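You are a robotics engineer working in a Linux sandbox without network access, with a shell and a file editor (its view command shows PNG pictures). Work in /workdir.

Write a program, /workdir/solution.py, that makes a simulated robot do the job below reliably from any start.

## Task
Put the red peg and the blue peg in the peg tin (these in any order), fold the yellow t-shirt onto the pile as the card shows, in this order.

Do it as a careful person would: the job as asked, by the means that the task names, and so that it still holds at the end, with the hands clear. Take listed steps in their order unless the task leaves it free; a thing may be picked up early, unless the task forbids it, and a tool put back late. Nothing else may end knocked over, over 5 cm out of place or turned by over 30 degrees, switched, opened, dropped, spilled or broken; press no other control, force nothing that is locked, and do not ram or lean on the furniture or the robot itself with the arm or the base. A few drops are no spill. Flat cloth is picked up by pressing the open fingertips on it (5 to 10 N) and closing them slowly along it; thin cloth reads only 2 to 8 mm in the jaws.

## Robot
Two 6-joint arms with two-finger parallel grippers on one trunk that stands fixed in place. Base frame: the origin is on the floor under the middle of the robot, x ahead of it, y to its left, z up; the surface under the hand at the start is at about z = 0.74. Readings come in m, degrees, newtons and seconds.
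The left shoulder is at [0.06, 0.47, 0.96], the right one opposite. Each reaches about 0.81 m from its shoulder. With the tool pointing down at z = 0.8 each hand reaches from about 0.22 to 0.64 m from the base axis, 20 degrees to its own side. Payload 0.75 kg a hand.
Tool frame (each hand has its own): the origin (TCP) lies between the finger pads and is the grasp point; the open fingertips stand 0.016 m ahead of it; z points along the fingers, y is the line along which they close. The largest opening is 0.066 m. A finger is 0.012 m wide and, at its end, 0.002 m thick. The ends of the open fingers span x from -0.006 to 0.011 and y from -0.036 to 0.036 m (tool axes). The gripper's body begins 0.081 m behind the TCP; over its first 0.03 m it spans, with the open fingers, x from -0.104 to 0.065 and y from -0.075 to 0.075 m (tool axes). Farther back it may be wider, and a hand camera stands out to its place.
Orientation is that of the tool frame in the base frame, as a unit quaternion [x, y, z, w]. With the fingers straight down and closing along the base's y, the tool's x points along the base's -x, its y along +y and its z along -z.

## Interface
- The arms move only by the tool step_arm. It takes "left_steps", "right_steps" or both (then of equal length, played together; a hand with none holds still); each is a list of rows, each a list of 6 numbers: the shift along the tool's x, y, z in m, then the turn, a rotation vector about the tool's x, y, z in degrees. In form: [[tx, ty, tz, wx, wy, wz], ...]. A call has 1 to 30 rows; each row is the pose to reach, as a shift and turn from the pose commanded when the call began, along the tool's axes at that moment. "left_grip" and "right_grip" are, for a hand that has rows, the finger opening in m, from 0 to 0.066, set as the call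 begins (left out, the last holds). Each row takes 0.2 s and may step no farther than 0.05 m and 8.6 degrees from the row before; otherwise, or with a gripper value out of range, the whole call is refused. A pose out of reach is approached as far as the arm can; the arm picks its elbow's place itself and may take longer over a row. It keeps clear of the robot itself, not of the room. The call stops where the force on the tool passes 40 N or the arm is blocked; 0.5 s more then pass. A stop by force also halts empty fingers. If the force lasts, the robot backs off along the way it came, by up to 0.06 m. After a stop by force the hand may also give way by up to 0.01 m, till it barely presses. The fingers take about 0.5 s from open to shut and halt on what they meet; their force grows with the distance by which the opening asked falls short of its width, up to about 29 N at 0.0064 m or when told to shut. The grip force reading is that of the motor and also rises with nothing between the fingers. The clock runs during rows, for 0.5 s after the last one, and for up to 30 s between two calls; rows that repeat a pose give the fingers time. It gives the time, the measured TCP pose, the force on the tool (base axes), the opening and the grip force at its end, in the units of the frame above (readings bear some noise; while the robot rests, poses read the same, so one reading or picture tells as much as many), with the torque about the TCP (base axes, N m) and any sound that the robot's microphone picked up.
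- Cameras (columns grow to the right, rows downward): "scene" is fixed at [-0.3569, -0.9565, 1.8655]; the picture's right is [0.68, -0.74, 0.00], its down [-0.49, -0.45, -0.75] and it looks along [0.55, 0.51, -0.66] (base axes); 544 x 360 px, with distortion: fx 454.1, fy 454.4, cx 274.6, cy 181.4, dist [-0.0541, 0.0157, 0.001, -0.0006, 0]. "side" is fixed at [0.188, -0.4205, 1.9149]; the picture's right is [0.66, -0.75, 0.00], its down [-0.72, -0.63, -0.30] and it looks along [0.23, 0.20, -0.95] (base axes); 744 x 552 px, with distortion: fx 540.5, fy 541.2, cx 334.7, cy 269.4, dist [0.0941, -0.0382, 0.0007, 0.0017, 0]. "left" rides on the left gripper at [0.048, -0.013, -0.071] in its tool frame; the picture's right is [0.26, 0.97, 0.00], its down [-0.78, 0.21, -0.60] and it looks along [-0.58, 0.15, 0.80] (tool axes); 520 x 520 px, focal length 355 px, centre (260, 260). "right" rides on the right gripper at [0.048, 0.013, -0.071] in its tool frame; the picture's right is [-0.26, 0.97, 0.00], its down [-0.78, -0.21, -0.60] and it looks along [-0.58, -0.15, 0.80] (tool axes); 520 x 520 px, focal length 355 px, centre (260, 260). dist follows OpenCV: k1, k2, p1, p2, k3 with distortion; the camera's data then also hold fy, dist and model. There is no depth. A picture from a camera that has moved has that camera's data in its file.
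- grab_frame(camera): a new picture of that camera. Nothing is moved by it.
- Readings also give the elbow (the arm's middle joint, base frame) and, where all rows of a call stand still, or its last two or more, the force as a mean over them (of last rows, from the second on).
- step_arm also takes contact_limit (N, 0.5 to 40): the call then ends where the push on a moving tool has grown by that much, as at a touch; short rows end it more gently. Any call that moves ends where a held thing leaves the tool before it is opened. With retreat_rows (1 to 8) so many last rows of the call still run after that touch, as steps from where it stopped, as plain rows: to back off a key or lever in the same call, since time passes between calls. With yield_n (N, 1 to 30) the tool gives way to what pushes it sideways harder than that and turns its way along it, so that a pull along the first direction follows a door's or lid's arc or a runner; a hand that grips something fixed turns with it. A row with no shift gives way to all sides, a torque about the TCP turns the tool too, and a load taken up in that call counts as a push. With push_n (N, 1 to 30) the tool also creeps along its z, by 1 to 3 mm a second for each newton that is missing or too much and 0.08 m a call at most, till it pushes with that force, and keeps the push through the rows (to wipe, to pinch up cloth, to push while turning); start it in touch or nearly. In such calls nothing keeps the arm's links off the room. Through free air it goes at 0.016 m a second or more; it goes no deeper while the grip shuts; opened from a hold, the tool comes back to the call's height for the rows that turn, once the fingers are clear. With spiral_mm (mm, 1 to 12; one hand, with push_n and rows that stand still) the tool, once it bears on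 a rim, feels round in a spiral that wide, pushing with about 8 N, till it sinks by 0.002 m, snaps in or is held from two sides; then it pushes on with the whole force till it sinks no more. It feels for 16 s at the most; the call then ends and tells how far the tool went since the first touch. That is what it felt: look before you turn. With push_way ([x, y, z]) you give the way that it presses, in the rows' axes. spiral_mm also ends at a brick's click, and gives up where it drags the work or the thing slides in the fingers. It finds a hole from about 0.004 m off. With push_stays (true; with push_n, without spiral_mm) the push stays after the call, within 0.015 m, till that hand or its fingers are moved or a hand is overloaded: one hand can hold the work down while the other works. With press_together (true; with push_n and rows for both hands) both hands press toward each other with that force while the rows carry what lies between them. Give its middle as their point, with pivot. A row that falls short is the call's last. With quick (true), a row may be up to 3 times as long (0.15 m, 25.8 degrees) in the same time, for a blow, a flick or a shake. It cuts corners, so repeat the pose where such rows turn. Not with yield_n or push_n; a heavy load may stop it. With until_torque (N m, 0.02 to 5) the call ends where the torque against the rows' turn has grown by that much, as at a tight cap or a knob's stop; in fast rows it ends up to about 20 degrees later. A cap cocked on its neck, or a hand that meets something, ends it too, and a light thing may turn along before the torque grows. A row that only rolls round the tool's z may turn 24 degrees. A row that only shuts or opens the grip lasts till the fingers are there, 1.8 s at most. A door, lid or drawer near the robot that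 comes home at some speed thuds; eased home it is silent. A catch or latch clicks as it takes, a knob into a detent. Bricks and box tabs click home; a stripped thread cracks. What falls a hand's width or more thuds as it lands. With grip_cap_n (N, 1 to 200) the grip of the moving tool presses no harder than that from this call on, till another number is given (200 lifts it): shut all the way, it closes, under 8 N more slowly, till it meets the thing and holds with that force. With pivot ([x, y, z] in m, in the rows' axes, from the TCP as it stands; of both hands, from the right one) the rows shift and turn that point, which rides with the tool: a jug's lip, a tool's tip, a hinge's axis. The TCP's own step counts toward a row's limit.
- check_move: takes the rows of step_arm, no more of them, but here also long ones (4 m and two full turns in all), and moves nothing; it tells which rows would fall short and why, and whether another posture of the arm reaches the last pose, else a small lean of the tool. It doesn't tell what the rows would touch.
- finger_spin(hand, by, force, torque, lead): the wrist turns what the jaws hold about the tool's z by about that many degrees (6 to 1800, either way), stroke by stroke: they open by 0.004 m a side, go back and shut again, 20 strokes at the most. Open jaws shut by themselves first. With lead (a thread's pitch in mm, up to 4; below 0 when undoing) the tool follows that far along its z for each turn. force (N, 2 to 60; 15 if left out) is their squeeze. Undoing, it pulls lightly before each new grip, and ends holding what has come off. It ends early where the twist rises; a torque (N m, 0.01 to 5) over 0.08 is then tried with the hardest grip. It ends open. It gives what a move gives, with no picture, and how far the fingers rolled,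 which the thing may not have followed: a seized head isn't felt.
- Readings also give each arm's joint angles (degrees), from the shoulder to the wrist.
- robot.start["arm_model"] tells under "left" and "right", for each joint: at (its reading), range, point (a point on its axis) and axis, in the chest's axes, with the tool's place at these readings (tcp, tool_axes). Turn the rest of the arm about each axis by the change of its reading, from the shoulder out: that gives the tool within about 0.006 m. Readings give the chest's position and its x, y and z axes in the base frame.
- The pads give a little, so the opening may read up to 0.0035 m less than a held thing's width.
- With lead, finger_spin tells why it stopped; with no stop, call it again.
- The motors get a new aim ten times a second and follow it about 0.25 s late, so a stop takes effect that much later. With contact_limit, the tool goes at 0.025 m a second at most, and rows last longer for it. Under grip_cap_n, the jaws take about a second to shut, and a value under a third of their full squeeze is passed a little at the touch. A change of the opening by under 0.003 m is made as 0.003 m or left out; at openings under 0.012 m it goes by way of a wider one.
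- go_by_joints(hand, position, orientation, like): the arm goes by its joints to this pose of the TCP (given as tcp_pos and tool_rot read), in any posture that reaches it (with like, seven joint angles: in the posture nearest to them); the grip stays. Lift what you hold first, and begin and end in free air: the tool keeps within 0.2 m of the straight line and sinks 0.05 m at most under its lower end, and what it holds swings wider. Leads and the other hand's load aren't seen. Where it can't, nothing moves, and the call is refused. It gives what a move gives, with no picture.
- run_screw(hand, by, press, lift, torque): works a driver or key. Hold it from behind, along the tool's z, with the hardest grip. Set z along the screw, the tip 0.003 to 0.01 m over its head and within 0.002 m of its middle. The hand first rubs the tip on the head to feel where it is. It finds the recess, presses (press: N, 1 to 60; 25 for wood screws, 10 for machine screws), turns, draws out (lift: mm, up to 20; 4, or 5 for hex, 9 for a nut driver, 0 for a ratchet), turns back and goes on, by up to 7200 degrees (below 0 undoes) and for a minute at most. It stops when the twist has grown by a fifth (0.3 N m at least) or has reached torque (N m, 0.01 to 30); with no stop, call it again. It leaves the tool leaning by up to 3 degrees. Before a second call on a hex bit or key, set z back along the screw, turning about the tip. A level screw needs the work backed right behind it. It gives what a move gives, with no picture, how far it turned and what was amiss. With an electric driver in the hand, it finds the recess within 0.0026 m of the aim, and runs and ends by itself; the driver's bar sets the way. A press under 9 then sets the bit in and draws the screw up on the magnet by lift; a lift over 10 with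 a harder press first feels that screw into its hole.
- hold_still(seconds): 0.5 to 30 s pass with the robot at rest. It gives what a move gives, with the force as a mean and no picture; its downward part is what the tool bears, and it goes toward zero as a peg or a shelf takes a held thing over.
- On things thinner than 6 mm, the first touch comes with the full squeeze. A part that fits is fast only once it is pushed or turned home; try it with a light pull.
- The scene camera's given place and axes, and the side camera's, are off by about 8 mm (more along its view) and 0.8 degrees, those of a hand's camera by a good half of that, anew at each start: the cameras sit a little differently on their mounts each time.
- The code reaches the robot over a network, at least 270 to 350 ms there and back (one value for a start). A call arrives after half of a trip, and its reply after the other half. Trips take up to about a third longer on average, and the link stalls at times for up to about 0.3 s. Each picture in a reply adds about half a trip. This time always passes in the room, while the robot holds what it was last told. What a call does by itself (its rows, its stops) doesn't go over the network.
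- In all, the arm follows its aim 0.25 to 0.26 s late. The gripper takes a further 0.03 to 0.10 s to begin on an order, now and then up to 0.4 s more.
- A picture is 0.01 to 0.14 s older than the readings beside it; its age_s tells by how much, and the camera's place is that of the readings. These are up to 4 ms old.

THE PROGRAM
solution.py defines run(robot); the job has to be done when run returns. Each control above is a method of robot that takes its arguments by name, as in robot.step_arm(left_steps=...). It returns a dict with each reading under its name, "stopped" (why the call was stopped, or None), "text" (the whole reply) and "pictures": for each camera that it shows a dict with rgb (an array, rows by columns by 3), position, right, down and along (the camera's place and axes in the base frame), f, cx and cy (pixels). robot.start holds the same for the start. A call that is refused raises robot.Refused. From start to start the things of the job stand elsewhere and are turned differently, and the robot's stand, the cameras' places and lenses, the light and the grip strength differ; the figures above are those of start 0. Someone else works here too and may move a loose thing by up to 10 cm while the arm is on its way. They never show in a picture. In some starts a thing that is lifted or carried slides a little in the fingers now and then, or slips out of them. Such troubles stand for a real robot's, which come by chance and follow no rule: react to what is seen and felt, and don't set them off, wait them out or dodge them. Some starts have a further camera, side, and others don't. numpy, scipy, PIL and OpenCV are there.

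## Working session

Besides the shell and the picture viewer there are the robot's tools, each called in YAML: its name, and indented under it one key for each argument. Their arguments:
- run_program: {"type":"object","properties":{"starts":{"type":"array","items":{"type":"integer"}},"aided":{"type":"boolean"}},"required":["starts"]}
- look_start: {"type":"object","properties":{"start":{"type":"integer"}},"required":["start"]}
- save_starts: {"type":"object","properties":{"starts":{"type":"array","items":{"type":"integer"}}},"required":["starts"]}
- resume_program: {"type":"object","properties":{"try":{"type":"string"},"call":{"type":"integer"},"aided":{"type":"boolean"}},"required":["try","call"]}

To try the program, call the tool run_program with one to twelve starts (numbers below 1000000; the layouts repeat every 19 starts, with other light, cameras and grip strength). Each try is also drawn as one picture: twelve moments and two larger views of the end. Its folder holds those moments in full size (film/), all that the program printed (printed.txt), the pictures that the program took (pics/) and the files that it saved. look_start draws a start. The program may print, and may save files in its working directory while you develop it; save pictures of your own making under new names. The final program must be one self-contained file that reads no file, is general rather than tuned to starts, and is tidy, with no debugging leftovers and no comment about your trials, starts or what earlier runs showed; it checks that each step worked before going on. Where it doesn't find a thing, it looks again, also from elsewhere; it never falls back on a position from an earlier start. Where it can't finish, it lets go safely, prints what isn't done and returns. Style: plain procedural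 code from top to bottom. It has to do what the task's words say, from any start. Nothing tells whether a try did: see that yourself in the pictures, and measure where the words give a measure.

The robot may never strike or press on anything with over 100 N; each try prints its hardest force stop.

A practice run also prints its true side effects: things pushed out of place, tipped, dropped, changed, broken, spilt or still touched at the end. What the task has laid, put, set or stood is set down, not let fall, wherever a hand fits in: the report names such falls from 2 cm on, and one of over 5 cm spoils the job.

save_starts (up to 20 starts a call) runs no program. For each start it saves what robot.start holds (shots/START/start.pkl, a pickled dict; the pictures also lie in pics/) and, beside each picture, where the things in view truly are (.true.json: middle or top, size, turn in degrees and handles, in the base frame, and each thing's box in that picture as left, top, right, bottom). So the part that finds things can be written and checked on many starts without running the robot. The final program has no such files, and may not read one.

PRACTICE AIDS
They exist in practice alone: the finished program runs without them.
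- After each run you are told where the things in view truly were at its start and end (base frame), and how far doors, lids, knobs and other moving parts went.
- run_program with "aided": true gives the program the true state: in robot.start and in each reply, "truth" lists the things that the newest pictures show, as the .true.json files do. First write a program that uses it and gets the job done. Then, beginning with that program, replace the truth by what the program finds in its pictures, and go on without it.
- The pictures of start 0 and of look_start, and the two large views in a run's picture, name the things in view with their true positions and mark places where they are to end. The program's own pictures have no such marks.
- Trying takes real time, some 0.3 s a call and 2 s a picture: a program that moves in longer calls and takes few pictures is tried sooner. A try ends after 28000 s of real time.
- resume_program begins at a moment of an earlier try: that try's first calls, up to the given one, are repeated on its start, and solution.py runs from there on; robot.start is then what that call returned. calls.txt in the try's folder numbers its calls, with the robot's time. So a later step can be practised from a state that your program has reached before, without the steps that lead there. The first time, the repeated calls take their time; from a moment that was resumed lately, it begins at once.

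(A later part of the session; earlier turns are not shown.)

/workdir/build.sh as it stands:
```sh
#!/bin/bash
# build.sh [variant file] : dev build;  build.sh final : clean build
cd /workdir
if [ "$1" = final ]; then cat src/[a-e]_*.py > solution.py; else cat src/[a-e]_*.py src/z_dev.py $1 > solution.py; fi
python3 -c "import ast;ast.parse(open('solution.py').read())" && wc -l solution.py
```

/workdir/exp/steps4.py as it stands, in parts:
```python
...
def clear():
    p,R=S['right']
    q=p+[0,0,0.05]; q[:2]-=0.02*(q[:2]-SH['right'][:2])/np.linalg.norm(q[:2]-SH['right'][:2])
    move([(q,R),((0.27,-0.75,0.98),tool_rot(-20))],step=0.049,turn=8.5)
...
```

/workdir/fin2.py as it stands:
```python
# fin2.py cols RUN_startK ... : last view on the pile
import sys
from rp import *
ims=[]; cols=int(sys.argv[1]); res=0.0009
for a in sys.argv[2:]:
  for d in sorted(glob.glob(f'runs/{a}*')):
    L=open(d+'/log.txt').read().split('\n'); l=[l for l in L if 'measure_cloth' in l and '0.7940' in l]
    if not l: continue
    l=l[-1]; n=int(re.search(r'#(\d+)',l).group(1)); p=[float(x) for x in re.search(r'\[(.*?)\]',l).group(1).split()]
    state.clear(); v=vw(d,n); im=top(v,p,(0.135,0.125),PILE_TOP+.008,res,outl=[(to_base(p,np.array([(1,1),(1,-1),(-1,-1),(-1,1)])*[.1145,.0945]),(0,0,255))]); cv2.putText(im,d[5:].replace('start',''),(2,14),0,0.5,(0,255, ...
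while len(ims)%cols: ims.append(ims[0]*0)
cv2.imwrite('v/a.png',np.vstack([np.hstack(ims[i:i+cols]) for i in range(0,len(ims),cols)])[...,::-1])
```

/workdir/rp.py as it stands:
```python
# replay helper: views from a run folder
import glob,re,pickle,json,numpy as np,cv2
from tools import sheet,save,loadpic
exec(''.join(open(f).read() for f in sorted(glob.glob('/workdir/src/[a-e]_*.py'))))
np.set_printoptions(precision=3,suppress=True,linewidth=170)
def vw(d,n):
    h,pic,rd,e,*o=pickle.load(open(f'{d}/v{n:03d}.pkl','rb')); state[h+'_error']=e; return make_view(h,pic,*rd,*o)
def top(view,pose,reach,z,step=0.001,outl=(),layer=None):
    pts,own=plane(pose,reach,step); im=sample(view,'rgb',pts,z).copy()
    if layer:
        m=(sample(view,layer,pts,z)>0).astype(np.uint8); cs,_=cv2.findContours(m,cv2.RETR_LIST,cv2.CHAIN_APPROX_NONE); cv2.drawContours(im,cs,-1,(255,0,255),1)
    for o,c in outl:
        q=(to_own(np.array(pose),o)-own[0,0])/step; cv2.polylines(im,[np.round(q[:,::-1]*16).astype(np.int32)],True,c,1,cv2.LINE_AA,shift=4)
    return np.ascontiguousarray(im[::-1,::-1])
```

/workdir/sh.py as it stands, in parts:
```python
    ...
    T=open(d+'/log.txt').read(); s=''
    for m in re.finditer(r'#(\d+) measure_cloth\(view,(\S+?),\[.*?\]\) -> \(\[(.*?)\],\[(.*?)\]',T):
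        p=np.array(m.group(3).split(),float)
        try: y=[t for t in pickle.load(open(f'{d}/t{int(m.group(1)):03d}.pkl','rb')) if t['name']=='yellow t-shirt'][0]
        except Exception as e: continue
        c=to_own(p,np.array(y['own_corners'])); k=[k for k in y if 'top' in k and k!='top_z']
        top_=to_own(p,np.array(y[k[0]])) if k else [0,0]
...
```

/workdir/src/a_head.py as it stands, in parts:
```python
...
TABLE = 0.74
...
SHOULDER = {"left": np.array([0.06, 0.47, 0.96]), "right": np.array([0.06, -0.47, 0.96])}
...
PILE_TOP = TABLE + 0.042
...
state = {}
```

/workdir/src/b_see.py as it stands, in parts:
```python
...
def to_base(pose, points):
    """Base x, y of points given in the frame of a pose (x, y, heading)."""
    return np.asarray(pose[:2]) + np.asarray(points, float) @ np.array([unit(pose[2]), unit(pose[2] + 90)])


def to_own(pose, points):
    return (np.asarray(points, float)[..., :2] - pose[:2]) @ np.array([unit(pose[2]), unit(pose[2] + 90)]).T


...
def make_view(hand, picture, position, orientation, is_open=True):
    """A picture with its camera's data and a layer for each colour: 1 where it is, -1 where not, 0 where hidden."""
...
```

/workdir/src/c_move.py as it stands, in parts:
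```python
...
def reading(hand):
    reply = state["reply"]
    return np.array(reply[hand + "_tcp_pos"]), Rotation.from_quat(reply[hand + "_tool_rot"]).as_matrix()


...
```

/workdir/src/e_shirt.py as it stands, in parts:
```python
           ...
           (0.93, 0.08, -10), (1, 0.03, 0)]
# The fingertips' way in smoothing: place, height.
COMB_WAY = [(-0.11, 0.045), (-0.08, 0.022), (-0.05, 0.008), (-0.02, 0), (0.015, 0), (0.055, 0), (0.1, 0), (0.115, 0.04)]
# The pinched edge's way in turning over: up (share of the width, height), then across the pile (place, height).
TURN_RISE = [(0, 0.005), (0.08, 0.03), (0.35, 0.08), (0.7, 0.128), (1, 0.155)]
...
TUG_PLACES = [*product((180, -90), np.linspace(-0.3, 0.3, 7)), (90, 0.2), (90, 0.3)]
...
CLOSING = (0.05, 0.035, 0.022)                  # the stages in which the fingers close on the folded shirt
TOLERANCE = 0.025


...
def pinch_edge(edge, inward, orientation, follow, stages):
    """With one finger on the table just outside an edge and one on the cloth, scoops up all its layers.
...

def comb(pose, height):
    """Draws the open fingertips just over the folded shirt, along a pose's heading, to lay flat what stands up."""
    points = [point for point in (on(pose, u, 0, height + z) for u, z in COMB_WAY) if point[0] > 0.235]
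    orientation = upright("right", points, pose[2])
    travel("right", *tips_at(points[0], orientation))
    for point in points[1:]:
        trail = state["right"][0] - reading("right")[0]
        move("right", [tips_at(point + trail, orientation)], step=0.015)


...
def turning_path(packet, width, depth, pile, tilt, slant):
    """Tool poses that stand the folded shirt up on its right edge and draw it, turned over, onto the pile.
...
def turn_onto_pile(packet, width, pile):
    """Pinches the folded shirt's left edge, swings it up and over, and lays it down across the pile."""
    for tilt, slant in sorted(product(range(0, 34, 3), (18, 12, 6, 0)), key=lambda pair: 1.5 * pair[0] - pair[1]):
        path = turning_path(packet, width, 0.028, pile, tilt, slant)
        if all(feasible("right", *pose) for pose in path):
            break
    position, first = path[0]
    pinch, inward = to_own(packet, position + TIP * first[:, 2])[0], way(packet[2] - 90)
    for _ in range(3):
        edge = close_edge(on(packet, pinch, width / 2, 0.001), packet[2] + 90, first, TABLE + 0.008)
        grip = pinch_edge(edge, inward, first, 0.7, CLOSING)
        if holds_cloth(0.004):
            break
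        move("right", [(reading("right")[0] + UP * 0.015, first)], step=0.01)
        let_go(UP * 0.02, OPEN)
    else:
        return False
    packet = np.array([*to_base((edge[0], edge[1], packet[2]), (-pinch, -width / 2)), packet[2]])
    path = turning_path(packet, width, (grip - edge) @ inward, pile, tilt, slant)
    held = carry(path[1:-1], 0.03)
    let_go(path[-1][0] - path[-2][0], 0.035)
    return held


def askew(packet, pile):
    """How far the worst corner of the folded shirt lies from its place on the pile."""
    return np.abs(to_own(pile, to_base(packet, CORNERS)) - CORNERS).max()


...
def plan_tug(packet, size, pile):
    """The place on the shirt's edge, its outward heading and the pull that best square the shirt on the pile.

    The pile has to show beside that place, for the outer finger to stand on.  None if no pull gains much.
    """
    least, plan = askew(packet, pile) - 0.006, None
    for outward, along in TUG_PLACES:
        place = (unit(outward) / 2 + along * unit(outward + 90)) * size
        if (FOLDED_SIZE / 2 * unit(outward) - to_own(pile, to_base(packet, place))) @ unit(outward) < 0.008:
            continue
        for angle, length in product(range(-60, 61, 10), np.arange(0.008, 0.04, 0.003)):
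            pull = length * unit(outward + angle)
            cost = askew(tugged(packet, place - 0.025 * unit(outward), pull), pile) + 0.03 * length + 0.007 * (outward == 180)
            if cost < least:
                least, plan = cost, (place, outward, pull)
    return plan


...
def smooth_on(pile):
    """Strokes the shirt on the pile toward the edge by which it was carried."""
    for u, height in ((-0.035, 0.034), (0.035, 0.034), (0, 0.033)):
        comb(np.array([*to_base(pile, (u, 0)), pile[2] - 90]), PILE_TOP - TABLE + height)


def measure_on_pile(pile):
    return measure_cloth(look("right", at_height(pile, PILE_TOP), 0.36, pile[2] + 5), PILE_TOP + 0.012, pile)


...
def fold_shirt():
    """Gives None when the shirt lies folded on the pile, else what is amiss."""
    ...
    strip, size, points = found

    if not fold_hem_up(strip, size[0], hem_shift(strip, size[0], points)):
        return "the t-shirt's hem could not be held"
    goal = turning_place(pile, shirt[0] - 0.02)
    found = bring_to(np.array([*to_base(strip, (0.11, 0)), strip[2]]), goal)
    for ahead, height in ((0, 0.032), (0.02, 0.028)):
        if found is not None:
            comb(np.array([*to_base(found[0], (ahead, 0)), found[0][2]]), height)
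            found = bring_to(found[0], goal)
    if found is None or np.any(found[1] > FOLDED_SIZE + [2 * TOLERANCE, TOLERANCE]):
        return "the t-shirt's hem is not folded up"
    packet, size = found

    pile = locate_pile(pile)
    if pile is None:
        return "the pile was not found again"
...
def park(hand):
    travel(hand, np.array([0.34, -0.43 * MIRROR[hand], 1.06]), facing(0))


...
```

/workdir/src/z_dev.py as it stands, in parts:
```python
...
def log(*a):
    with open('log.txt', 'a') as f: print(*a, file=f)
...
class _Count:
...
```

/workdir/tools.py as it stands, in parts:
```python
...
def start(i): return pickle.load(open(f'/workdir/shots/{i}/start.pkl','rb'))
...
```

View /workdir/v/a.png

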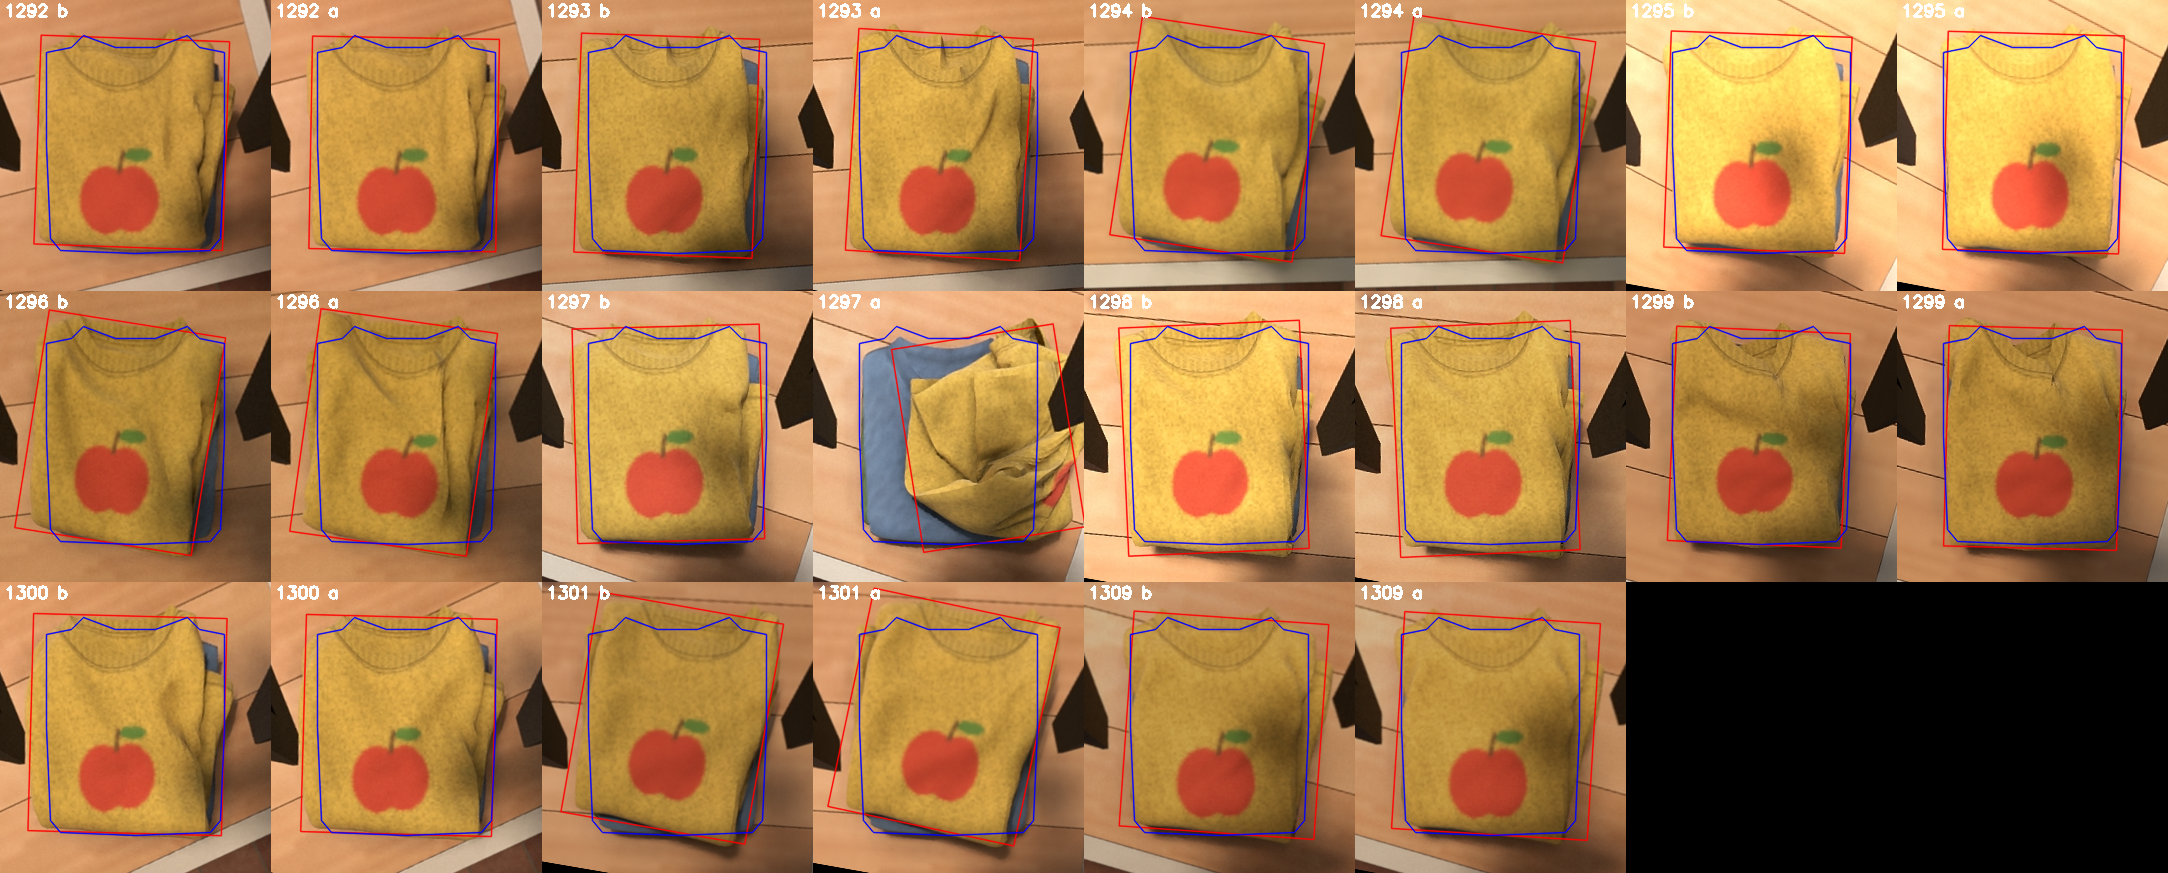

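```bash
cd /workdir && for d in runs/045*; do echo $d $(grep "^TRUTH" $d/log.txt | awk '{for(i=1;i<=NF;i++){if($i=="top")t=$(i+1); if($i=="z")z=$(i+1)}; printf "%s:%s/%s ", $2,z,t}'); done; python3 - <<'E'
import glob,pickle
for d in sorted(glob.glob('/workdir/runs/064*')):
    s=[]
    for f in sorted(glob.glob(d+'/t*.pkl'))[-7:]:
        T={t['name']:t for t in pickle.load(open(f,'rb'))}; y=T.get('yellow t-shirt')
        if y: s.append(y['top_z'])
    print(d[-4:],s, T.get('folded blue t-shirt',{}).get('top_z'))
E
```

```text
runs/045_start1292 table:0.742/0.748 table:0.754/0.786 laid:0.796/0.828 comb0.076:0.796/0.824 comb0.076:0.796/0.824 comb0.070:0.796/0.821 comb0.070:0.796/0.821
runs/045_start1293 table:0.742/0.748 table:0.754/0.786 laid:0.797/0.823 comb0.076:0.796/0.818 comb0.076:0.796/0.819 comb0.070:0.796/0.819 comb0.070:0.796/0.818
runs/045_start1294 table:0.742/0.748 table:0.753/0.787 laid:0.795/0.825 comb0.076:0.795/0.824 comb0.076:0.795/0.824 comb0.070:0.795/0.82 comb0.070:0.795/0.82
runs/045_start1295 table:0.742/0.748 table:0.753/0.779 laid:0.796/0.826 comb0.076:0.796/0.822 comb0.076:0.796/0.822 comb0.070:0.796/0.819 comb0.070:0.795/0.819
runs/045_start1296 table:0.742/0.748 table:0.753/0.781 laid:0.796/0.827 comb0.076:0.795/0.822 comb0.076:0.795/0.822 comb0.070:0.795/0.821 comb0.070:0.795/0.82
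runs/045_start1297 table:0.742/0.748 table:0.754/0.787 laid:0.795/0.828 comb0.076:0.795/0.824 comb0.076:0.795/0.824 comb0.070:0.799/0.847 comb0.070:0.799/0.855
runs/045_start1298 table:0.742/0.748 table:0.752/0.777 laid:0.795/0.831 comb0.076:0.795/0.825 comb0.076:0.795/0.825 comb0.070:0.795/0.823 comb0.070:0.795/0.823
runs/045_start1299 table:0.742/0.748 table:0.754/0.785 laid:0.797/0.839 comb0.076:0.797/0.829 comb0.076:0.797/0.829 comb0.070:0.797/0.825 comb0.070:0.796/0.825
runs/045_start1300 table:0.742/0.748 table:0.754/0.781 laid:0.796/0.828 comb0.076:0.795/0.823 comb0.076:0.795/0.823 comb0.070:0.795/0.82 comb0.070:0.795/0.82
runs/045_start1301 table:0.742/0.748 table:0.752/0.782 laid:0.794/0.819 comb0.076:0.794/0.819 comb0.076:0.794/0.819 comb0.070:0.794/0.819 comb0.070:0.794/0.818
runs/045_start1309 table:0.742/0.748 table:0.754/0.788 laid:0.795/0.817 comb0.076:0.795/0.817 comb0.076:0.795/0.817 comb0.070:0.795/0.817 comb0.070:0.795/0.817
runs/045_start1310
1333 [0.785, 0.78, 0.78, 0.78, 0.78, 0.78, 0.826] None
1338 [0.78, 0.777, 0.777, 0.777, 0.777, 0.777, 0.824] None
1354 [0.793, 0.79, 0.789, 0.789, 0.789, 0.789, 0.83] None
1362 [0.786, 0.782, 0.782, 0.783, 0.783, 0.783, 0.821] None
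1373 [0.786, 0.785, 0.784, 0.784, 0.784, 0.784, 0.827] None
1392 [0.79, 0.79, 0.79, 0.79, 0.84, 0.84, 0.83] None
1404 [0.786, 0.785, 0.785, 0.785, 0.825, 0.825, 0.824] None
1406 [0.79, 0.789, 0.789, 0.789, 0.789, 0.789, 0.82] None
1408 [0.797, 0.791, 0.785, 0.783, 0.783, 0.783, 0.82] None
1410 [0.791, 0.79, 0.789, 0.789, 0.789, 0.789, 0.834] None
1415 [0.782, 0.782, 0.782, 0.782, 0.823, 0.823, 0.829] None
1423 [0.784, 0.784, 0.821, 0.821, 0.828, 0.828, 0.832] None
```

```bash
cd /workdir && grep -l "0\.95" var/*.py | head; ls -d runs/03[2-9]* runs/04[0-4]* | grep -v "^runs/041"; for d in runs/03[2-9]* runs/040*; do echo $d $(grep -h "^VAR\|^PLAN\|^FINAL" $d/log.txt | cut -c1-70) $(grep -o "pinch_edge.*" $d/log.txt | cut -d'#' -f2 | tr '\n' ' '); done
```

```text
runs/032_start1253
runs/033_start1253
runs/034_start1233
runs/035_start1233
runs/036_start1252
runs/037_start1252
runs/038_start1253
runs/039_start1233
runs/040_start1252
runs/042_start1241
runs/043_start1290
runs/044_start1236
runs/032_start1253 VARIANT {'follow': 0.95} FINAL [9. 1.] -4.5 [220. 202.] 0.909 ,0.9500,(0.0500,0.0350,0.0220)) -> [ 0.465 -0.415 0.741]
runs/033_start1253 VARIANT {'follow': 0.45} FINAL [ 10. -17.] 1.0 [219. 194.] 0.911 ,0.4500,(0.0500,0.0350,0.0220)) -> [ 0.453 -0.389 0.741]
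runs/034_start1233 VARIANT {'follow': 0.95} FINAL [6. 3.] -0.5 [211. 183.] 0.801 ,0.9500,(0.0500,0.0350,0.0220)) -> [ 0.405 -0.32 0.741]
runs/035_start1233 VARIANT {'follow': 0.45} FINAL [ 8. -14.] 3.5 [212. 176.] 0.763 ,0.4500,(0.0500,0.0350,0.0220)) -> [ 0.4 -0.292 0.741]
runs/036_start1252 VARIANT {'follow': 0.95} FINAL [ 7. -7.] -3.0 [222. 186.] 0.831 ,0.9500,(0.0500,0.0350,0.0220)) -> [ 0.408 -0.316 0.741]
runs/037_start1252 VARIANT {'follow': 0.45} FINAL [ 7. -24.] 0.0 [221. 178.] 0.802 ,0.4500,(0.0500,0.0350,0.0220)) -> [ 0.402 -0.287 0.741]
runs/038_start1253 FINAL [10. -8.] -2.5 [222. 208.] 0.785 FINAL [ 9. -9.] -2.0 [221. 206.] 0.877 ,0.7000,(0.0500,0.0350,0.0220)) -> [ 0.459 -0.401 0.741]
runs/039_start1233 FINAL [ 7. -15.] 2.0 [210. 177.] 0.762 FINAL [ 6. -9.] 3.5 [205. 184.] 0.821 ,0.7000,(0.0500,0.0350,0.0220)) -> [ 0.402 -0.306 0.741] ,0.8000,(0.0500,0.0350,0.0220)) -> [ 0.437 -0.583 0.783]
runs/040_start1252 FINAL [ 5. -26.] 1.0 [221. 176.] 0.911 FINAL [ 8. -16.] 1.0 [217. 189.] 0.851 ,0.7000,(0.0500,0.0350,0.0220)) -> [ 0.405 -0.301 0.741] ,0.8000,(0.0500,0.0350,0.0220)) -> [ 0.447 -0.593 0.783]
```

```bash
cd /workdir && python3 - <<'E'
import glob,cv2,numpy as np
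rows=[]
for g in (('032_start1253','038_start1253','033_start1253'),('034_start1233','039_start1233','035_start1233'),('036_start1252','040_start1252','037_start1252')):
    ims=[]
    for d,t in zip(g,('.95','.7','.45')):
        im=cv2.imread(sorted(glob.glob(f'runs/{d}/o*final.png'))[0])[25:-25,5:-5].copy(); cv2.putText(im,d[-4:]+' '+t,(4,16),0,0.55,(255,255,255),2); ims.append(im)
    rows.append(np.hstack(ims))
cv2.imwrite('v/a.png',np.vstack(rows))
E
```

```text
(no output)
```

View /workdir/v/a.png

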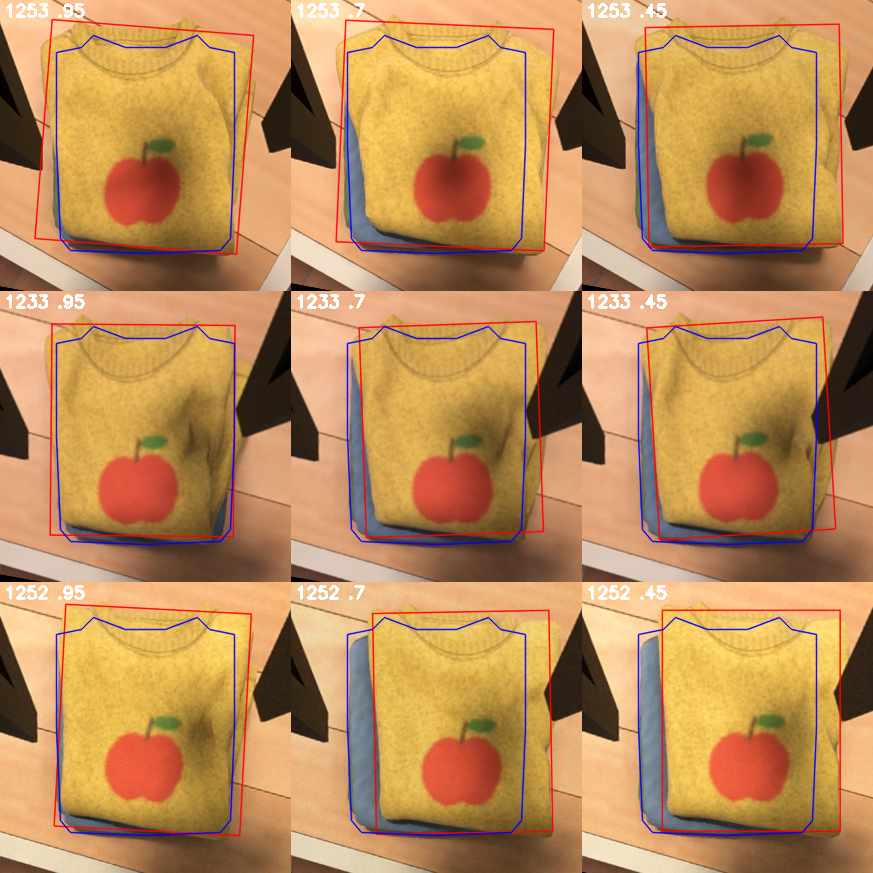

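```bash
cd /workdir && cp src/e_shirt.py var/e_shirt_064.py && cp var/e_shirt_063fix.py src/e_shirt.py && python3 - <<'E'
s=open('src/e_shirt.py').read()
s=s.replace('''# The fingertips' way in smoothing: place, height.
COMB_WAY = [(-0.11, 0.045), (-0.08, 0.022), (-0.05, 0.008), (-0.02, 0), (0.015, 0), (0.055, 0), (0.1, 0), (0.115, 0.04)]
''','''# The fingertips' ways in smoothing the hem and the edge that was pinched: place, height.
HEM_STROKE = [(-0.11, 0.045), (-0.08, 0.022), (-0.05, 0.008), (-0.02, 0), (0.015, 0), (0.055, 0), (0.1, 0), (0.115, 0.04)]
EDGE_STROKE = [(0.0, 0.04), (0.015, 0.02), (0.03, 0.006), (0.05, 0), (0.1, 0), (0.115, 0.04)]
''')
s=s.replace('def comb(pose, height):','def comb(pose, stroke, height):').replace('for u, z in COMB_WAY)','for u, z in stroke)')
s=s.replace('''    """Strokes the shirt on the pile toward the edge by which it was carried."""
    for u, height in ((-0.035, 0.034), (0.035, 0.034), (0, 0.033)):
        comb(np.array([*to_base(pile, (u, 0)), pile[2] - 90]), PILE_TOP - TABLE + height)''','''    """Strokes flat the edge by which the shirt was carried onto the pile."""
    for u in (-0.028, 0):
        comb(np.array([*to_base(pile, (u, 0)), pile[2] - 90]), EDGE_STROKE, PILE_TOP - TABLE + 0.033)''')
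s=s.replace('found[0][2]]), height)','found[0][2]]), HEM_STROKE, height)')
s=s.replace('''    for outward, along in TUG_PLACES:
        place =''','''    for outward, along in TUG_PLACES:
        if outward != -90 and askew(packet, pile) < 0.022:                  # a pinch on the other edges leaves a dent
            continue
        place =''')
s=s.replace('0.007 * (outward == 180)','0.005 * (outward != -90)')
s=s.replace('pinch_edge(edge, inward, first, 0.7, CLOSING)','pinch_edge(edge, inward, first, FOLLOW, CLOSING)')
s=s.replace('TOLERANCE = 0.025','TOLERANCE = 0.025\nFOLLOW = 0.45')
s=s.replace('turning_path(packet, width, 0.028, pile, tilt, slant)','turning_path(packet, width, 0.056 * FOLLOW - 0.01, pile, tilt, slant)')
open('src/e_shirt.py','w').write(s)
E
diff var/e_shirt_063fix.py src/e_shirt.py | grep "^>" | wc -l
cat > var/so2.py <<'E'
_so = smooth_on
def smooth_on(pile):
    measure_on_pile(pile); _so(pile)
def run(robot):
    global FOLLOW
    robot = _Count(robot)
    state.clear(); state.update(robot=robot, reply=robot.start)
    for hand in SHOULDER:
        state[hand] = reading(hand)
        make_view(hand, robot.start["pictures"][hand], *reading(hand))
    FOLLOW = 0.3 if K in (1373, 1338, 1362, 1354, 1415, 1404) else 0.45
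    log('VAR', FOLLOW)
    park('left')
    print(FOLLOW, fold_shirt())
E
cat > sh2.py <<'E'
# sh2.py RUN : per try, the truth's hem corners, top and the measured pose
import sys
from rp import *
for d in sorted(glob.glob(f'runs/{sys.argv[1]}*')):
    T=open(d+'/log.txt').read(); s=''; ms=list(re.finditer(r'#(\d+) measure_cloth\(view,(\S+?),\[.*?\]\) -> \(\[(.*?)\],\[(.*?)\]',T))
    F=[m for m in ms if float(m.group(2))>.78]; P=[m for m in ms if float(m.group(2))<.78][-1:]
    for m in P+F:
        p=np.array(m.group(3).split(),float)
        y=[t for t in pickle.load(open(f'{d}/t{int(m.group(1)):03d}.pkl','rb')) if t['name']=='yellow t-shirt'][0]
        c=to_own(p,np.array(y['own_corners']))*1000
        s+=f" | {c[0,1]:3.0f} {c[1,1]:3.0f} top {y['top_z']:.3f}"
    print(d[-4:],re.search('VAR (.*)',T).group(1),s,'|',[re.sub(r' +',' ',l[6:]) for l in T.split('\n') if l.startswith('FINAL')][1:],re.findall(r' tug\(.*?\],\[.*?\],(-?\d+)',T))
E
./build.sh var/so2.py
```

```text
15
1241 solution.py
```

run_program:
  starts: [1333,1373,1392,1338,1406,1362,1423,1354,1410,1415,1408,1404]
  aided: true

```text
start 1333: the program ran to its end; ended at 224 s after 134 calls; force stops 0; side effects: none; picture: runs/065_start1333/film.png
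truly, at the start (base frame, m): red peg middle [0.315, -0.003, 0.748], turned -79.0 degrees; wash tin top [0.495, 0.07, 0.744], turned -90.0 degrees; blue peg middle [0.382, 0.029, 0.748], turned -129.0 degrees; yellow t-shirt middle [0.531, -0.28, 0.742], its own corners (two of the hem, then the upper outer ends) [[0.309, -0.458, 0.742], [0.291, -0.126, 0.742], [0.633, -0.022, 0.743], [0.659, -0.526, 0.743]], the middle of its top edge [0.734, -0.269, 0.742], 100% lying open; peg tin middle [0.495, 0.07, 0.757], turned -90.0 degrees
truly, at the end (base frame, m): red peg middle [0.315, -0.003, 0.748], turned -79.0 degrees; wash tin top [0.495, 0.07, 0.744], turned -90.0 degrees; blue peg middle [0.382, 0.029, 0.748], turned -129.0 degrees; yellow t-shirt middle [0.516, -0.669, 0.794], its own corners (two of the hem, then the upper outer ends) [[0.568, -0.589, 0.787], [0.58, -0.654, 0.79], [0.54, -0.59, 0.792], [0.589, -0.696, 0.798]], the middle of its top edge [0.631, -0.62, 0.775], 29% lying open; folded blue t-shirt middle [0.517, -0.669, 0.771], turned -63.0 degrees; folded green t-shirt middle [0.524, -0.664, 0.75], turned -66.0 degrees; folding card middle [0.864, -0.546, 0.873], turned -93.0 degrees
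0.45 None

start 1373: the program ran to its end; ended at 246 s after 150 calls; force stops 0; side effects: none; picture: runs/065_start1373/film.png
truly, at the start (base frame, m): red peg middle [0.276, 0.146, 0.748], turned -151.0 degrees; wash tin top [0.395, 0.02, 0.744], turned -90.0 degrees; blue peg middle [0.255, -0.077, 0.748], turned 26.0 degrees; yellow t-shirt middle [0.431, -0.33, 0.742], its own corners (two of the hem, then the upper outer ends) [[0.209, -0.508, 0.742], [0.191, -0.176, 0.742], [0.533, -0.072, 0.743], [0.559, -0.576, 0.743]], the middle of its top edge [0.634, -0.319, 0.742], 100% lying open; peg tin middle [0.395, 0.02, 0.757], turned -90.0 degrees; folded blue t-shirt middle [0.367, -0.737, 0.771], turned -72.0 degrees; folded green t-shirt middle [0.376, -0.726, 0.75], turned -75.0 degrees; folding card middle [0.789, -0.509, 0.873], turned -85.0 degrees
truly, at the end (base frame, m): red peg middle [0.276, 0.146, 0.748], turned -151.0 degrees; wash tin top [0.395, 0.02, 0.744], turned -90.0 degrees; blue peg middle [0.255, -0.077, 0.748], turned 26.0 degrees; yellow t-shirt middle [0.371, -0.746, 0.795], its own corners (two of the hem, then the upper outer ends) [[0.446, -0.664, 0.787], [0.443, -0.732, 0.792], [0.408, -0.671, 0.793], [0.431, -0.786, 0.796]], the middle of its top edge [0.482, -0.704, 0.777], 28% lying open; folded blue t-shirt middle [0.367, -0.737, 0.771], turned -72.0 degrees; folded green t-shirt middle [0.376, -0.726, 0.75], turned -75.0 degrees
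0.3 None

start 1392: the program ran to its end; ended at 246 s after 148 calls; force stops 1, the hardest at 46 N; side effects: none; picture: runs/065_start1392/film.png
truly, at the start (base frame, m): red peg middle [0.276, 0.146, 0.748], turned -151.0 degrees; wash tin top [0.395, 0.02, 0.744], turned -90.0 degrees; blue peg middle [0.255, -0.077, 0.748], turned 26.0 degrees; yellow t-shirt middle [0.431, -0.33, 0.742], its own corners (two of the hem, then the upper outer ends) [[0.209, -0.508, 0.742], [0.191, -0.176, 0.742], [0.533, -0.072, 0.743], [0.559, -0.576, 0.743]], the middle of its top edge [0.634, -0.319, 0.742], 100% lying open; peg tin middle [0.395, 0.02, 0.757], turned -90.0 degrees; folded blue t-shirt middle [0.367, -0.737, 0.771], turned -72.0 degrees
truly, at the end (base frame, m): red peg middle [0.276, 0.146, 0.748], turned -151.0 degrees; wash tin top [0.395, 0.02, 0.744], turned -90.0 degrees; blue peg middle [0.255, -0.077, 0.748], turned 26.0 degrees; yellow t-shirt middle [0.364, -0.749, 0.797], its own corners (two of the hem, then the upper outer ends) [[0.434, -0.713, 0.79], [0.428, -0.736, 0.794], [0.393, -0.664, 0.788], [0.421, -0.768, 0.794]], the middle of its top edge [0.475, -0.703, 0.783], 27% lying open; folded blue t-shirt middle [0.367, -0.737, 0.771], turned -72.0 degrees; folded green t-shirt middle [0.376, -0.726, 0.75], turned -75.0 degrees
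0.45 None

start 1338: the program ran to its end; ended at 227 s after 140 calls; force stops 0; side effects: none; picture: runs/065_start1338/film.png
truly, at the start (base frame, m): red peg middle [0.464, 0.157, 0.748], turned 82.0 degrees; wash tin top [0.352, 0.241, 0.744], turned -9.0 degrees; blue peg middle [0.302, 0.011, 0.748], turned -4.0 degrees; yellow t-shirt middle [0.481, -0.23, 0.742], its own corners (two of the hem, then the upper outer ends) [[0.259, -0.408, 0.742], [0.241, -0.076, 0.742], [0.583, 0.028, 0.743], [0.609, -0.476, 0.743]], the middle of its top edge [0.684, -0.219, 0.742], 100% lying open; peg tin middle [0.352, 0.241, 0.757], turned -9.0 degrees
truly, at the end (base frame, m): red peg middle [0.464, 0.157, 0.748], turned 82.0 degrees; wash tin top [0.352, 0.241, 0.744], turned -9.0 degrees; blue peg middle [0.302, 0.011, 0.748], turned -4.0 degrees; yellow t-shirt middle [0.385, -0.614, 0.795], its own corners (two of the hem, then the upper outer ends) [[0.494, -0.622, 0.793], [0.439, -0.663, 0.79], [0.458, -0.597, 0.799], [0.409, -0.68, 0.798]], the middle of its top edge [0.495, -0.661, 0.783], 29% lying open; folded blue t-shirt middle [0.397, -0.605, 0.771], turned -116.0 degrees; folded green t-shirt middle [0.406, -0.601, 0.75], turned -119.0 degrees; peg tin middle [0.352, 0.241, 0.757], turned -9.0 degrees
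0.3 None

start 1406: the program ran to its end; ended at 257 s after 154 calls; force stops 0; side effects: none; picture: runs/065_start1406/film.png
truly, at the start (base frame, m): red peg middle [0.324, 0.203, 0.748], turned -159.0 degrees; wash tin top [0.395, 0.07, 0.744], turned -90.0 degrees; blue peg middle [0.28, 0.014, 0.748], turned 105.0 degrees; yellow t-shirt middle [0.431, -0.28, 0.742], its own corners (two of the hem, then the upper outer ends) [[0.209, -0.458, 0.742], [0.191, -0.126, 0.742], [0.533, -0.022, 0.743], [0.559, -0.526, 0.743]], the middle of its top edge [0.634, -0.269, 0.742], 100% lying open; peg tin middle [0.395, 0.07, 0.757], turned -90.0 degrees
truly, at the end (base frame, m): red peg middle [0.324, 0.203, 0.748], turned -159.0 degrees; wash tin top [0.395, 0.07, 0.744], turned -90.0 degrees; blue peg middle [0.28, 0.014, 0.748], turned 105.0 degrees; yellow t-shirt middle [0.331, -0.714, 0.796], its own corners (two of the hem, then the upper outer ends) [[0.401, -0.751, 0.79], [0.408, -0.736, 0.799], [0.388, -0.677, 0.787], [0.362, -0.773, 0.796]], the middle of its top edge [0.446, -0.73, 0.783], 27% lying open; folded blue t-shirt middle [0.344, -0.709, 0.771], turned -105.0 degrees; folded green t-shirt middle [0.354, -0.709, 0.75], turned -108.0 degrees
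0.45 None

start 1362: the program ran to its end; ended at 255 s after 157 calls; force stops 0; side effects: none; picture: runs/065_start1362/film.png
truly, at the start (base frame, m): red peg middle [0.308, 0.075, 0.748], turned 177.0 degrees; wash tin top [0.445, 0.07, 0.744], turned -90.0 degrees; blue peg middle [0.368, -0.081, 0.748], turned -5.0 degrees; yellow t-shirt middle [0.481, -0.279, 0.742], its own corners (two of the hem, then the upper outer ends) [[0.259, -0.458, 0.742], [0.241, -0.125, 0.742], [0.583, -0.021, 0.743], [0.609, -0.526, 0.743]], the middle of its top edge [0.684, -0.269, 0.742], 100% lying open; peg tin middle [0.445, 0.07, 0.757], turned -90.0 degrees
truly, at the end (base frame, m): red peg middle [0.308, 0.075, 0.748], turned 177.0 degrees; wash tin top [0.445, 0.07, 0.744], turned -90.0 degrees; blue peg middle [0.368, -0.081, 0.748], turned -5.0 degrees; yellow t-shirt middle [0.473, -0.722, 0.795], its own corners (two of the hem, then the upper outer ends) [[0.553, -0.731, 0.79], [0.55, -0.712, 0.796], [0.522, -0.674, 0.791], [0.534, -0.728, 0.801]], the middle of its top edge [0.58, -0.67, 0.783], 27% lying open; folded blue t-shirt middle [0.48, -0.703, 0.771], turned -70.0 degrees; folded green t-shirt middle [0.489, -0.694, 0.75], turned -73.0 degrees; folding card middle [0.828, -0.568, 0.873], turned -90.0 degrees
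0.3 None

start 1423: the program ran to its end; ended at 237 s after 148 calls; force stops 0; side effects: none; picture: runs/065_start1423/film.png
truly, at the start (base frame, m): red peg middle [0.328, 0.06, 0.748], turned -82.0 degrees; wash tin top [0.495, 0.12, 0.744], turned -90.0 degrees; blue peg middle [0.392, 0.129, 0.748], turned 123.0 degrees; yellow t-shirt middle [0.531, -0.229, 0.742], its own corners (two of the hem, then the upper outer ends) [[0.309, -0.408, 0.742], [0.291, -0.075, 0.742], [0.633, 0.029, 0.743], [0.659, -0.475, 0.743]], the middle of its top edge [0.734, -0.219, 0.742], 100% lying open; peg tin middle [0.495, 0.12, 0.757], turned -90.0 degrees
truly, at the end (base frame, m): red peg middle [0.328, 0.06, 0.748], turned -82.0 degrees; wash tin top [0.495, 0.12, 0.744], turned -90.0 degrees; blue peg middle [0.392, 0.129, 0.748], turned 123.0 degrees; yellow t-shirt middle [0.439, -0.626, 0.795], its own corners (two of the hem, then the upper outer ends) [[0.511, -0.613, 0.791], [0.525, -0.624, 0.789], [0.486, -0.572, 0.792], [0.505, -0.662, 0.805]], the middle of its top edge [0.548, -0.588, 0.783], 27% lying open; folded blue t-shirt middle [0.456, -0.606, 0.771], turned -76.0 degrees; folded green t-shirt middle [0.465, -0.594, 0.75], turned -78.0 degrees
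0.45 None

start 1354: the program ran to its end; ended at 239 s after 148 calls; force stops 1, the hardest at 40 N; side effects: none; picture: runs/065_start1354/film.png
truly, at the start (base frame, m): red peg middle [0.276, 0.146, 0.748], turned -151.0 degrees; wash tin top [0.395, 0.02, 0.744], turned -90.0 degrees; blue peg middle [0.255, -0.077, 0.748], turned 26.0 degrees; yellow t-shirt middle [0.431, -0.33, 0.742], its own corners (two of the hem, then the upper outer ends) [[0.209, -0.508, 0.742], [0.191, -0.176, 0.742], [0.533, -0.072, 0.743], [0.559, -0.576, 0.743]], the middle of its top edge [0.634, -0.319, 0.742], 100% lying open; peg tin middle [0.395, 0.02, 0.757], turned -90.0 degrees
truly, at the end (base frame, m): red peg middle [0.276, 0.146, 0.748], turned -151.0 degrees; wash tin top [0.395, 0.02, 0.744], turned -90.0 degrees; blue peg middle [0.255, -0.077, 0.748], turned 26.0 degrees; yellow t-shirt middle [0.371, -0.748, 0.797], its own corners (two of the hem, then the upper outer ends) [[0.422, -0.721, 0.783], [0.439, -0.735, 0.789], [0.407, -0.678, 0.801], [0.432, -0.791, 0.805]], the middle of its top edge [0.48, -0.704, 0.782], 26% lying open; folded blue t-shirt middle [0.367, -0.737, 0.771], turned -72.0 degrees; folded green t-shirt middle [0.376, -0.726, 0.75], turned -75.0 degrees
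0.3 None

start 1410: the program ran to its end; ended at 247 s after 142 calls; force stops 0; side effects: none; picture: runs/065_start1410/film.png
truly, at the start (base frame, m): red peg middle [0.369, 0.033, 0.748], turned -163.0 degrees; wash tin top [0.418, 0.176, 0.744], turned -157.0 degrees; blue peg middle [0.268, 0.247, 0.748], turned 170.0 degrees; yellow t-shirt middle [0.481, -0.23, 0.742], its own corners (two of the hem, then the upper outer ends) [[0.259, -0.408, 0.742], [0.241, -0.076, 0.742], [0.583, 0.028, 0.743], [0.609, -0.476, 0.743]], the middle of its top edge [0.684, -0.219, 0.742], 100% lying open; peg tin middle [0.418, 0.176, 0.757], turned -157.0 degrees
truly, at the end (base frame, m): red peg middle [0.369, 0.033, 0.748], turned -163.0 degrees; wash tin top [0.418, 0.176, 0.744], turned -157.0 degrees; blue peg middle [0.268, 0.247, 0.748], turned 170.0 degrees; yellow t-shirt middle [0.435, -0.656, 0.795], its own corners (two of the hem, then the upper outer ends) [[0.503, -0.703, 0.79], [0.517, -0.695, 0.79], [0.493, -0.629, 0.789], [0.485, -0.7, 0.799]], the middle of its top edge [0.552, -0.664, 0.783], 28% lying open; folded blue t-shirt middle [0.448, -0.641, 0.771], turned -98.0 degrees; folded green t-shirt middle [0.458, -0.644, 0.75], turned -101.0 degrees; peg tin middle [0.418, 0.176, 0.757], turned -157.0 degrees
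0.45 None

start 1415: the program ran to its end; ended at 213 s after 132 calls; force stops 0; side effects: none; picture: runs/065_start1415/film.png
truly, at the start (base frame, m): red peg middle [0.388, 0.013, 0.748], turned 99.0 degrees; wash tin top [0.495, 0.02, 0.744], turned -90.0 degrees; blue peg middle [0.402, 0.18, 0.748], turned -90.0 degrees; yellow t-shirt middle [0.531, -0.329, 0.742], its own corners (two of the hem, then the upper outer ends) [[0.309, -0.508, 0.742], [0.291, -0.175, 0.742], [0.633, -0.071, 0.743], [0.659, -0.575, 0.743]], the middle of its top edge [0.734, -0.319, 0.742], 100% lying open; peg tin middle [0.495, 0.02, 0.757], turned -90.0 degrees
truly, at the end (base frame, m): red peg middle [0.388, 0.013, 0.748], turned 99.0 degrees; wash tin top [0.495, 0.02, 0.744], turned -90.0 degrees; blue peg middle [0.402, 0.18, 0.748], turned -90.0 degrees; yellow t-shirt middle [0.517, -0.751, 0.796], its own corners (two of the hem, then the upper outer ends) [[0.598, -0.684, 0.787], [0.59, -0.781, 0.788], [0.563, -0.694, 0.791], [0.571, -0.801, 0.8]], the middle of its top edge [0.637, -0.73, 0.783], 28% lying open; folded blue t-shirt middle [0.524, -0.752, 0.771], turned -87.0 degrees; folded green t-shirt middle [0.535, -0.746, 0.75], turned -90.0 degrees
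0.3 None

start 1408: the program ran to its end; ended at 235 s after 142 calls; force stops 0; side effects: none; picture: runs/065_start1408/film.png
truly, at the start (base frame, m): red peg middle [0.291, 0.068, 0.748], turned -33.0 degrees; wash tin top [0.445, 0.12, 0.744], turned -90.0 degrees; blue peg middle [0.454, 0.281, 0.748], turned 5.0 degrees; yellow t-shirt middle [0.481, -0.229, 0.742], its own corners (two of the hem, then the upper outer ends) [[0.259, -0.408, 0.742], [0.241, -0.075, 0.742], [0.583, 0.029, 0.743], [0.609, -0.476, 0.743]], the middle of its top edge [0.684, -0.219, 0.742], 100% lying open; peg tin middle [0.445, 0.12, 0.757], turned -90.0 degrees
truly, at the end (base frame, m): red peg middle [0.291, 0.068, 0.748], turned -33.0 degrees; wash tin top [0.445, 0.12, 0.744], turned -90.0 degrees; blue peg middle [0.454, 0.281, 0.748], turned 5.0 degrees; yellow t-shirt middle [0.374, -0.641, 0.796], its own corners (two of the hem, then the upper outer ends) [[0.469, -0.575, 0.792], [0.444, -0.674, 0.788], [0.431, -0.594, 0.79], [0.418, -0.694, 0.796]], the middle of its top edge [0.492, -0.649, 0.783], 28% lying open; folded blue t-shirt middle [0.379, -0.637, 0.771], turned -93.0 degrees; folded green t-shirt middle [0.389, -0.636, 0.75], turned -96.0 degrees; peg tin middle [0.445, 0.12, 0.757], turned -90.0 degrees
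0.45 None

start 1404: the program ran to its end; ended at 248 s after 150 calls; force stops 0; side effects: none; picture: runs/065_start1404/film.png
truly, at the start (base frame, m): red peg middle [0.328, 0.06, 0.748], turned -82.0 degrees; wash tin top [0.495, 0.12, 0.744], turned -90.0 degrees; blue peg middle [0.392, 0.129, 0.748], turned 123.0 degrees; yellow t-shirt middle [0.531, -0.23, 0.742], its own corners (two of the hem, then the upper outer ends) [[0.309, -0.408, 0.742], [0.291, -0.076, 0.742], [0.633, 0.028, 0.743], [0.659, -0.476, 0.743]], the middle of its top edge [0.734, -0.219, 0.742], 100% lying open; peg tin middle [0.495, 0.12, 0.757], turned -90.0 degrees
truly, at the end (base frame, m): red peg middle [0.328, 0.06, 0.748], turned -82.0 degrees; wash tin top [0.495, 0.12, 0.744], turned -90.0 degrees; blue peg middle [0.392, 0.129, 0.748], turned 123.0 degrees; yellow t-shirt middle [0.443, -0.632, 0.793], its own corners (two of the hem, then the upper outer ends) [[0.531, -0.624, 0.791], [0.535, -0.651, 0.79], [0.486, -0.576, 0.789], [0.504, -0.67, 0.801]], the middle of its top edge [0.552, -0.585, 0.783], 28% lying open; folded blue t-shirt middle [0.455, -0.607, 0.771], turned -76.0 degrees; folded green t-shirt middle [0.465, -0.594, 0.75], turned -78.0 degrees
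0.3 None
```

```bash
cd /workdir && python3 fin2.py 6 065 && python3 sh2.py 065 && python3 pr.py 065
```

```text
1333 0.45  |   6  -2 top 0.778 |  55  -8 top 0.817 |  54 -10 top 0.817 | ['[ 9. -2.] -0.5 [235. 178.] 0.823 askew 10'] []
1338 0.3  |  14   0 top 0.788 |  47 -15 top 0.823 |  47 -16 top 0.821 | ['[ 1. -11.] -3.5 [220. 181.] 0.934 askew 18'] []
1354 0.3  |  -2 -18 top 0.793 |   7 -11 top 0.820 |   8 -10 top 0.820 | ['[ 10. -10.] -1.5 [209. 180.] 0.841 askew 13'] []
1362 0.3  |  14  -3 top 0.780 | -32 -13 top 0.829 | -33 -14 top 0.818 | -35 -16 top 0.827 | ['[ -1. -23.] 7.0 [219. 182.] 0.82 askew 37', '[ -2. -11.] -1.0 [217. 184.] 0.842 askew 13'] ['90']
1373 0.3  |   8  -4 top 0.791 |  56  -6 top 0.829 |  56  -7 top 0.825 | ['[ 6. -9.] 0.5 [216. 180.] 0.954 askew 10'] []
1392 0.45  |  13  -4 top 0.792 |   7 -12 top 0.821 |   7 -11 top 0.821 | ['[ 5. -10.] 2.5 [214. 174.] 0.936 askew 15'] []
1404 0.3  |  16  16 top 0.788 | -11 -37 top 0.816 | -10 -37 top 0.814 | -10 -37 top 0.820 | ['[ 2. -25.] -2.0 [222. 182.] 0.825 askew 29', '[ -9. -17.] -2.0 [223. 182.] 0.851 askew 20'] ['90']
1406 0.45  |  11 -16 top 0.790 | -19  -3 top 0.828 | -19  -3 top 0.825 | ['[-2. -6.] 1.5 [217. 181.] 0.831 askew 9'] []
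1408 0.45  |   8   7 top 0.789 |  82 -19 top 0.829 |  83 -18 top 0.825 | ['[ 4. -9.] -3.5 [221. 185.] 0.939 askew 16'] []
1410 0.45  |  16   8 top 0.783 | -34 -23 top 0.817 | -35 -24 top 0.817 | ['[ -2. -13.] -2.0 [219. 177.] 0.93 askew 17'] []
1415 0.3  |   5  15 top 0.784 |  58 -38 top 0.831 |  58 -37 top 0.826 | ['[8. 1.] 2.5 [233. 184.] 0.825 askew 12'] []
1423 0.45  |  17  12 top 0.785 |   1 -13 top 0.823 |   1 -13 top 0.820 |   1 -13 top 0.825 | ['[ -2. -18.] -2.0 [222. 175.] 0.826 askew 22', '[-10. -13.] -0.5 [219. 179.] 0.926 askew 13'] ['90']
065_start1333 stick L R far near [ 3  9 25 12] over pile [-5  4 24  2] yaw -1.0
065_start1338 stick L R far near [10  7 15  6] over pile [-15  16   6   4] yaw -5.0
065_start1354 stick L R far near [11  7  9  3] over pile [-12  12   8 -14] yaw -3.0
065_start1362 stick L R far near [10 10 14  9] over pile [-6 16  3  3] yaw 1.0
065_start1373 stick L R far near [ 3  9  7 10] over pile [-9 13  8 -8] yaw 2.0
065_start1392 stick L R far near [ 9 16 11  9] over pile [ -6  12   7 -10] yaw 3.0
065_start1404 stick L R far near [11 10 12  9] over pile [-15  22  -2  13] yaw 0.0
065_start1406 stick L R far near [ 9 12 11  5] over pile [-4  8  2 -1] yaw 0.0
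065_start1408 stick L R far near [10 10 12  7] over pile [-10  18   8   3] yaw -5.0
065_start1410 stick L R far near [ 6 16 11 10] over pile [-16  17   3   6] yaw 0.0
065_start1415 stick L R far near [ 4 17 19 10] over pile [ 2  7 25 -5] yaw 3.0
065_start1423 stick L R far near [15 11 13  4] over pile [-7 16 -4  8] yaw 0.0
[[ 9. 10. 12.  9. -8. 14.  7.  2.]
 [11. 16. 19. 10. -5. 18. 23.  8.]
 [15. 17. 25. 12.  2. 22. 25. 13.]]
```

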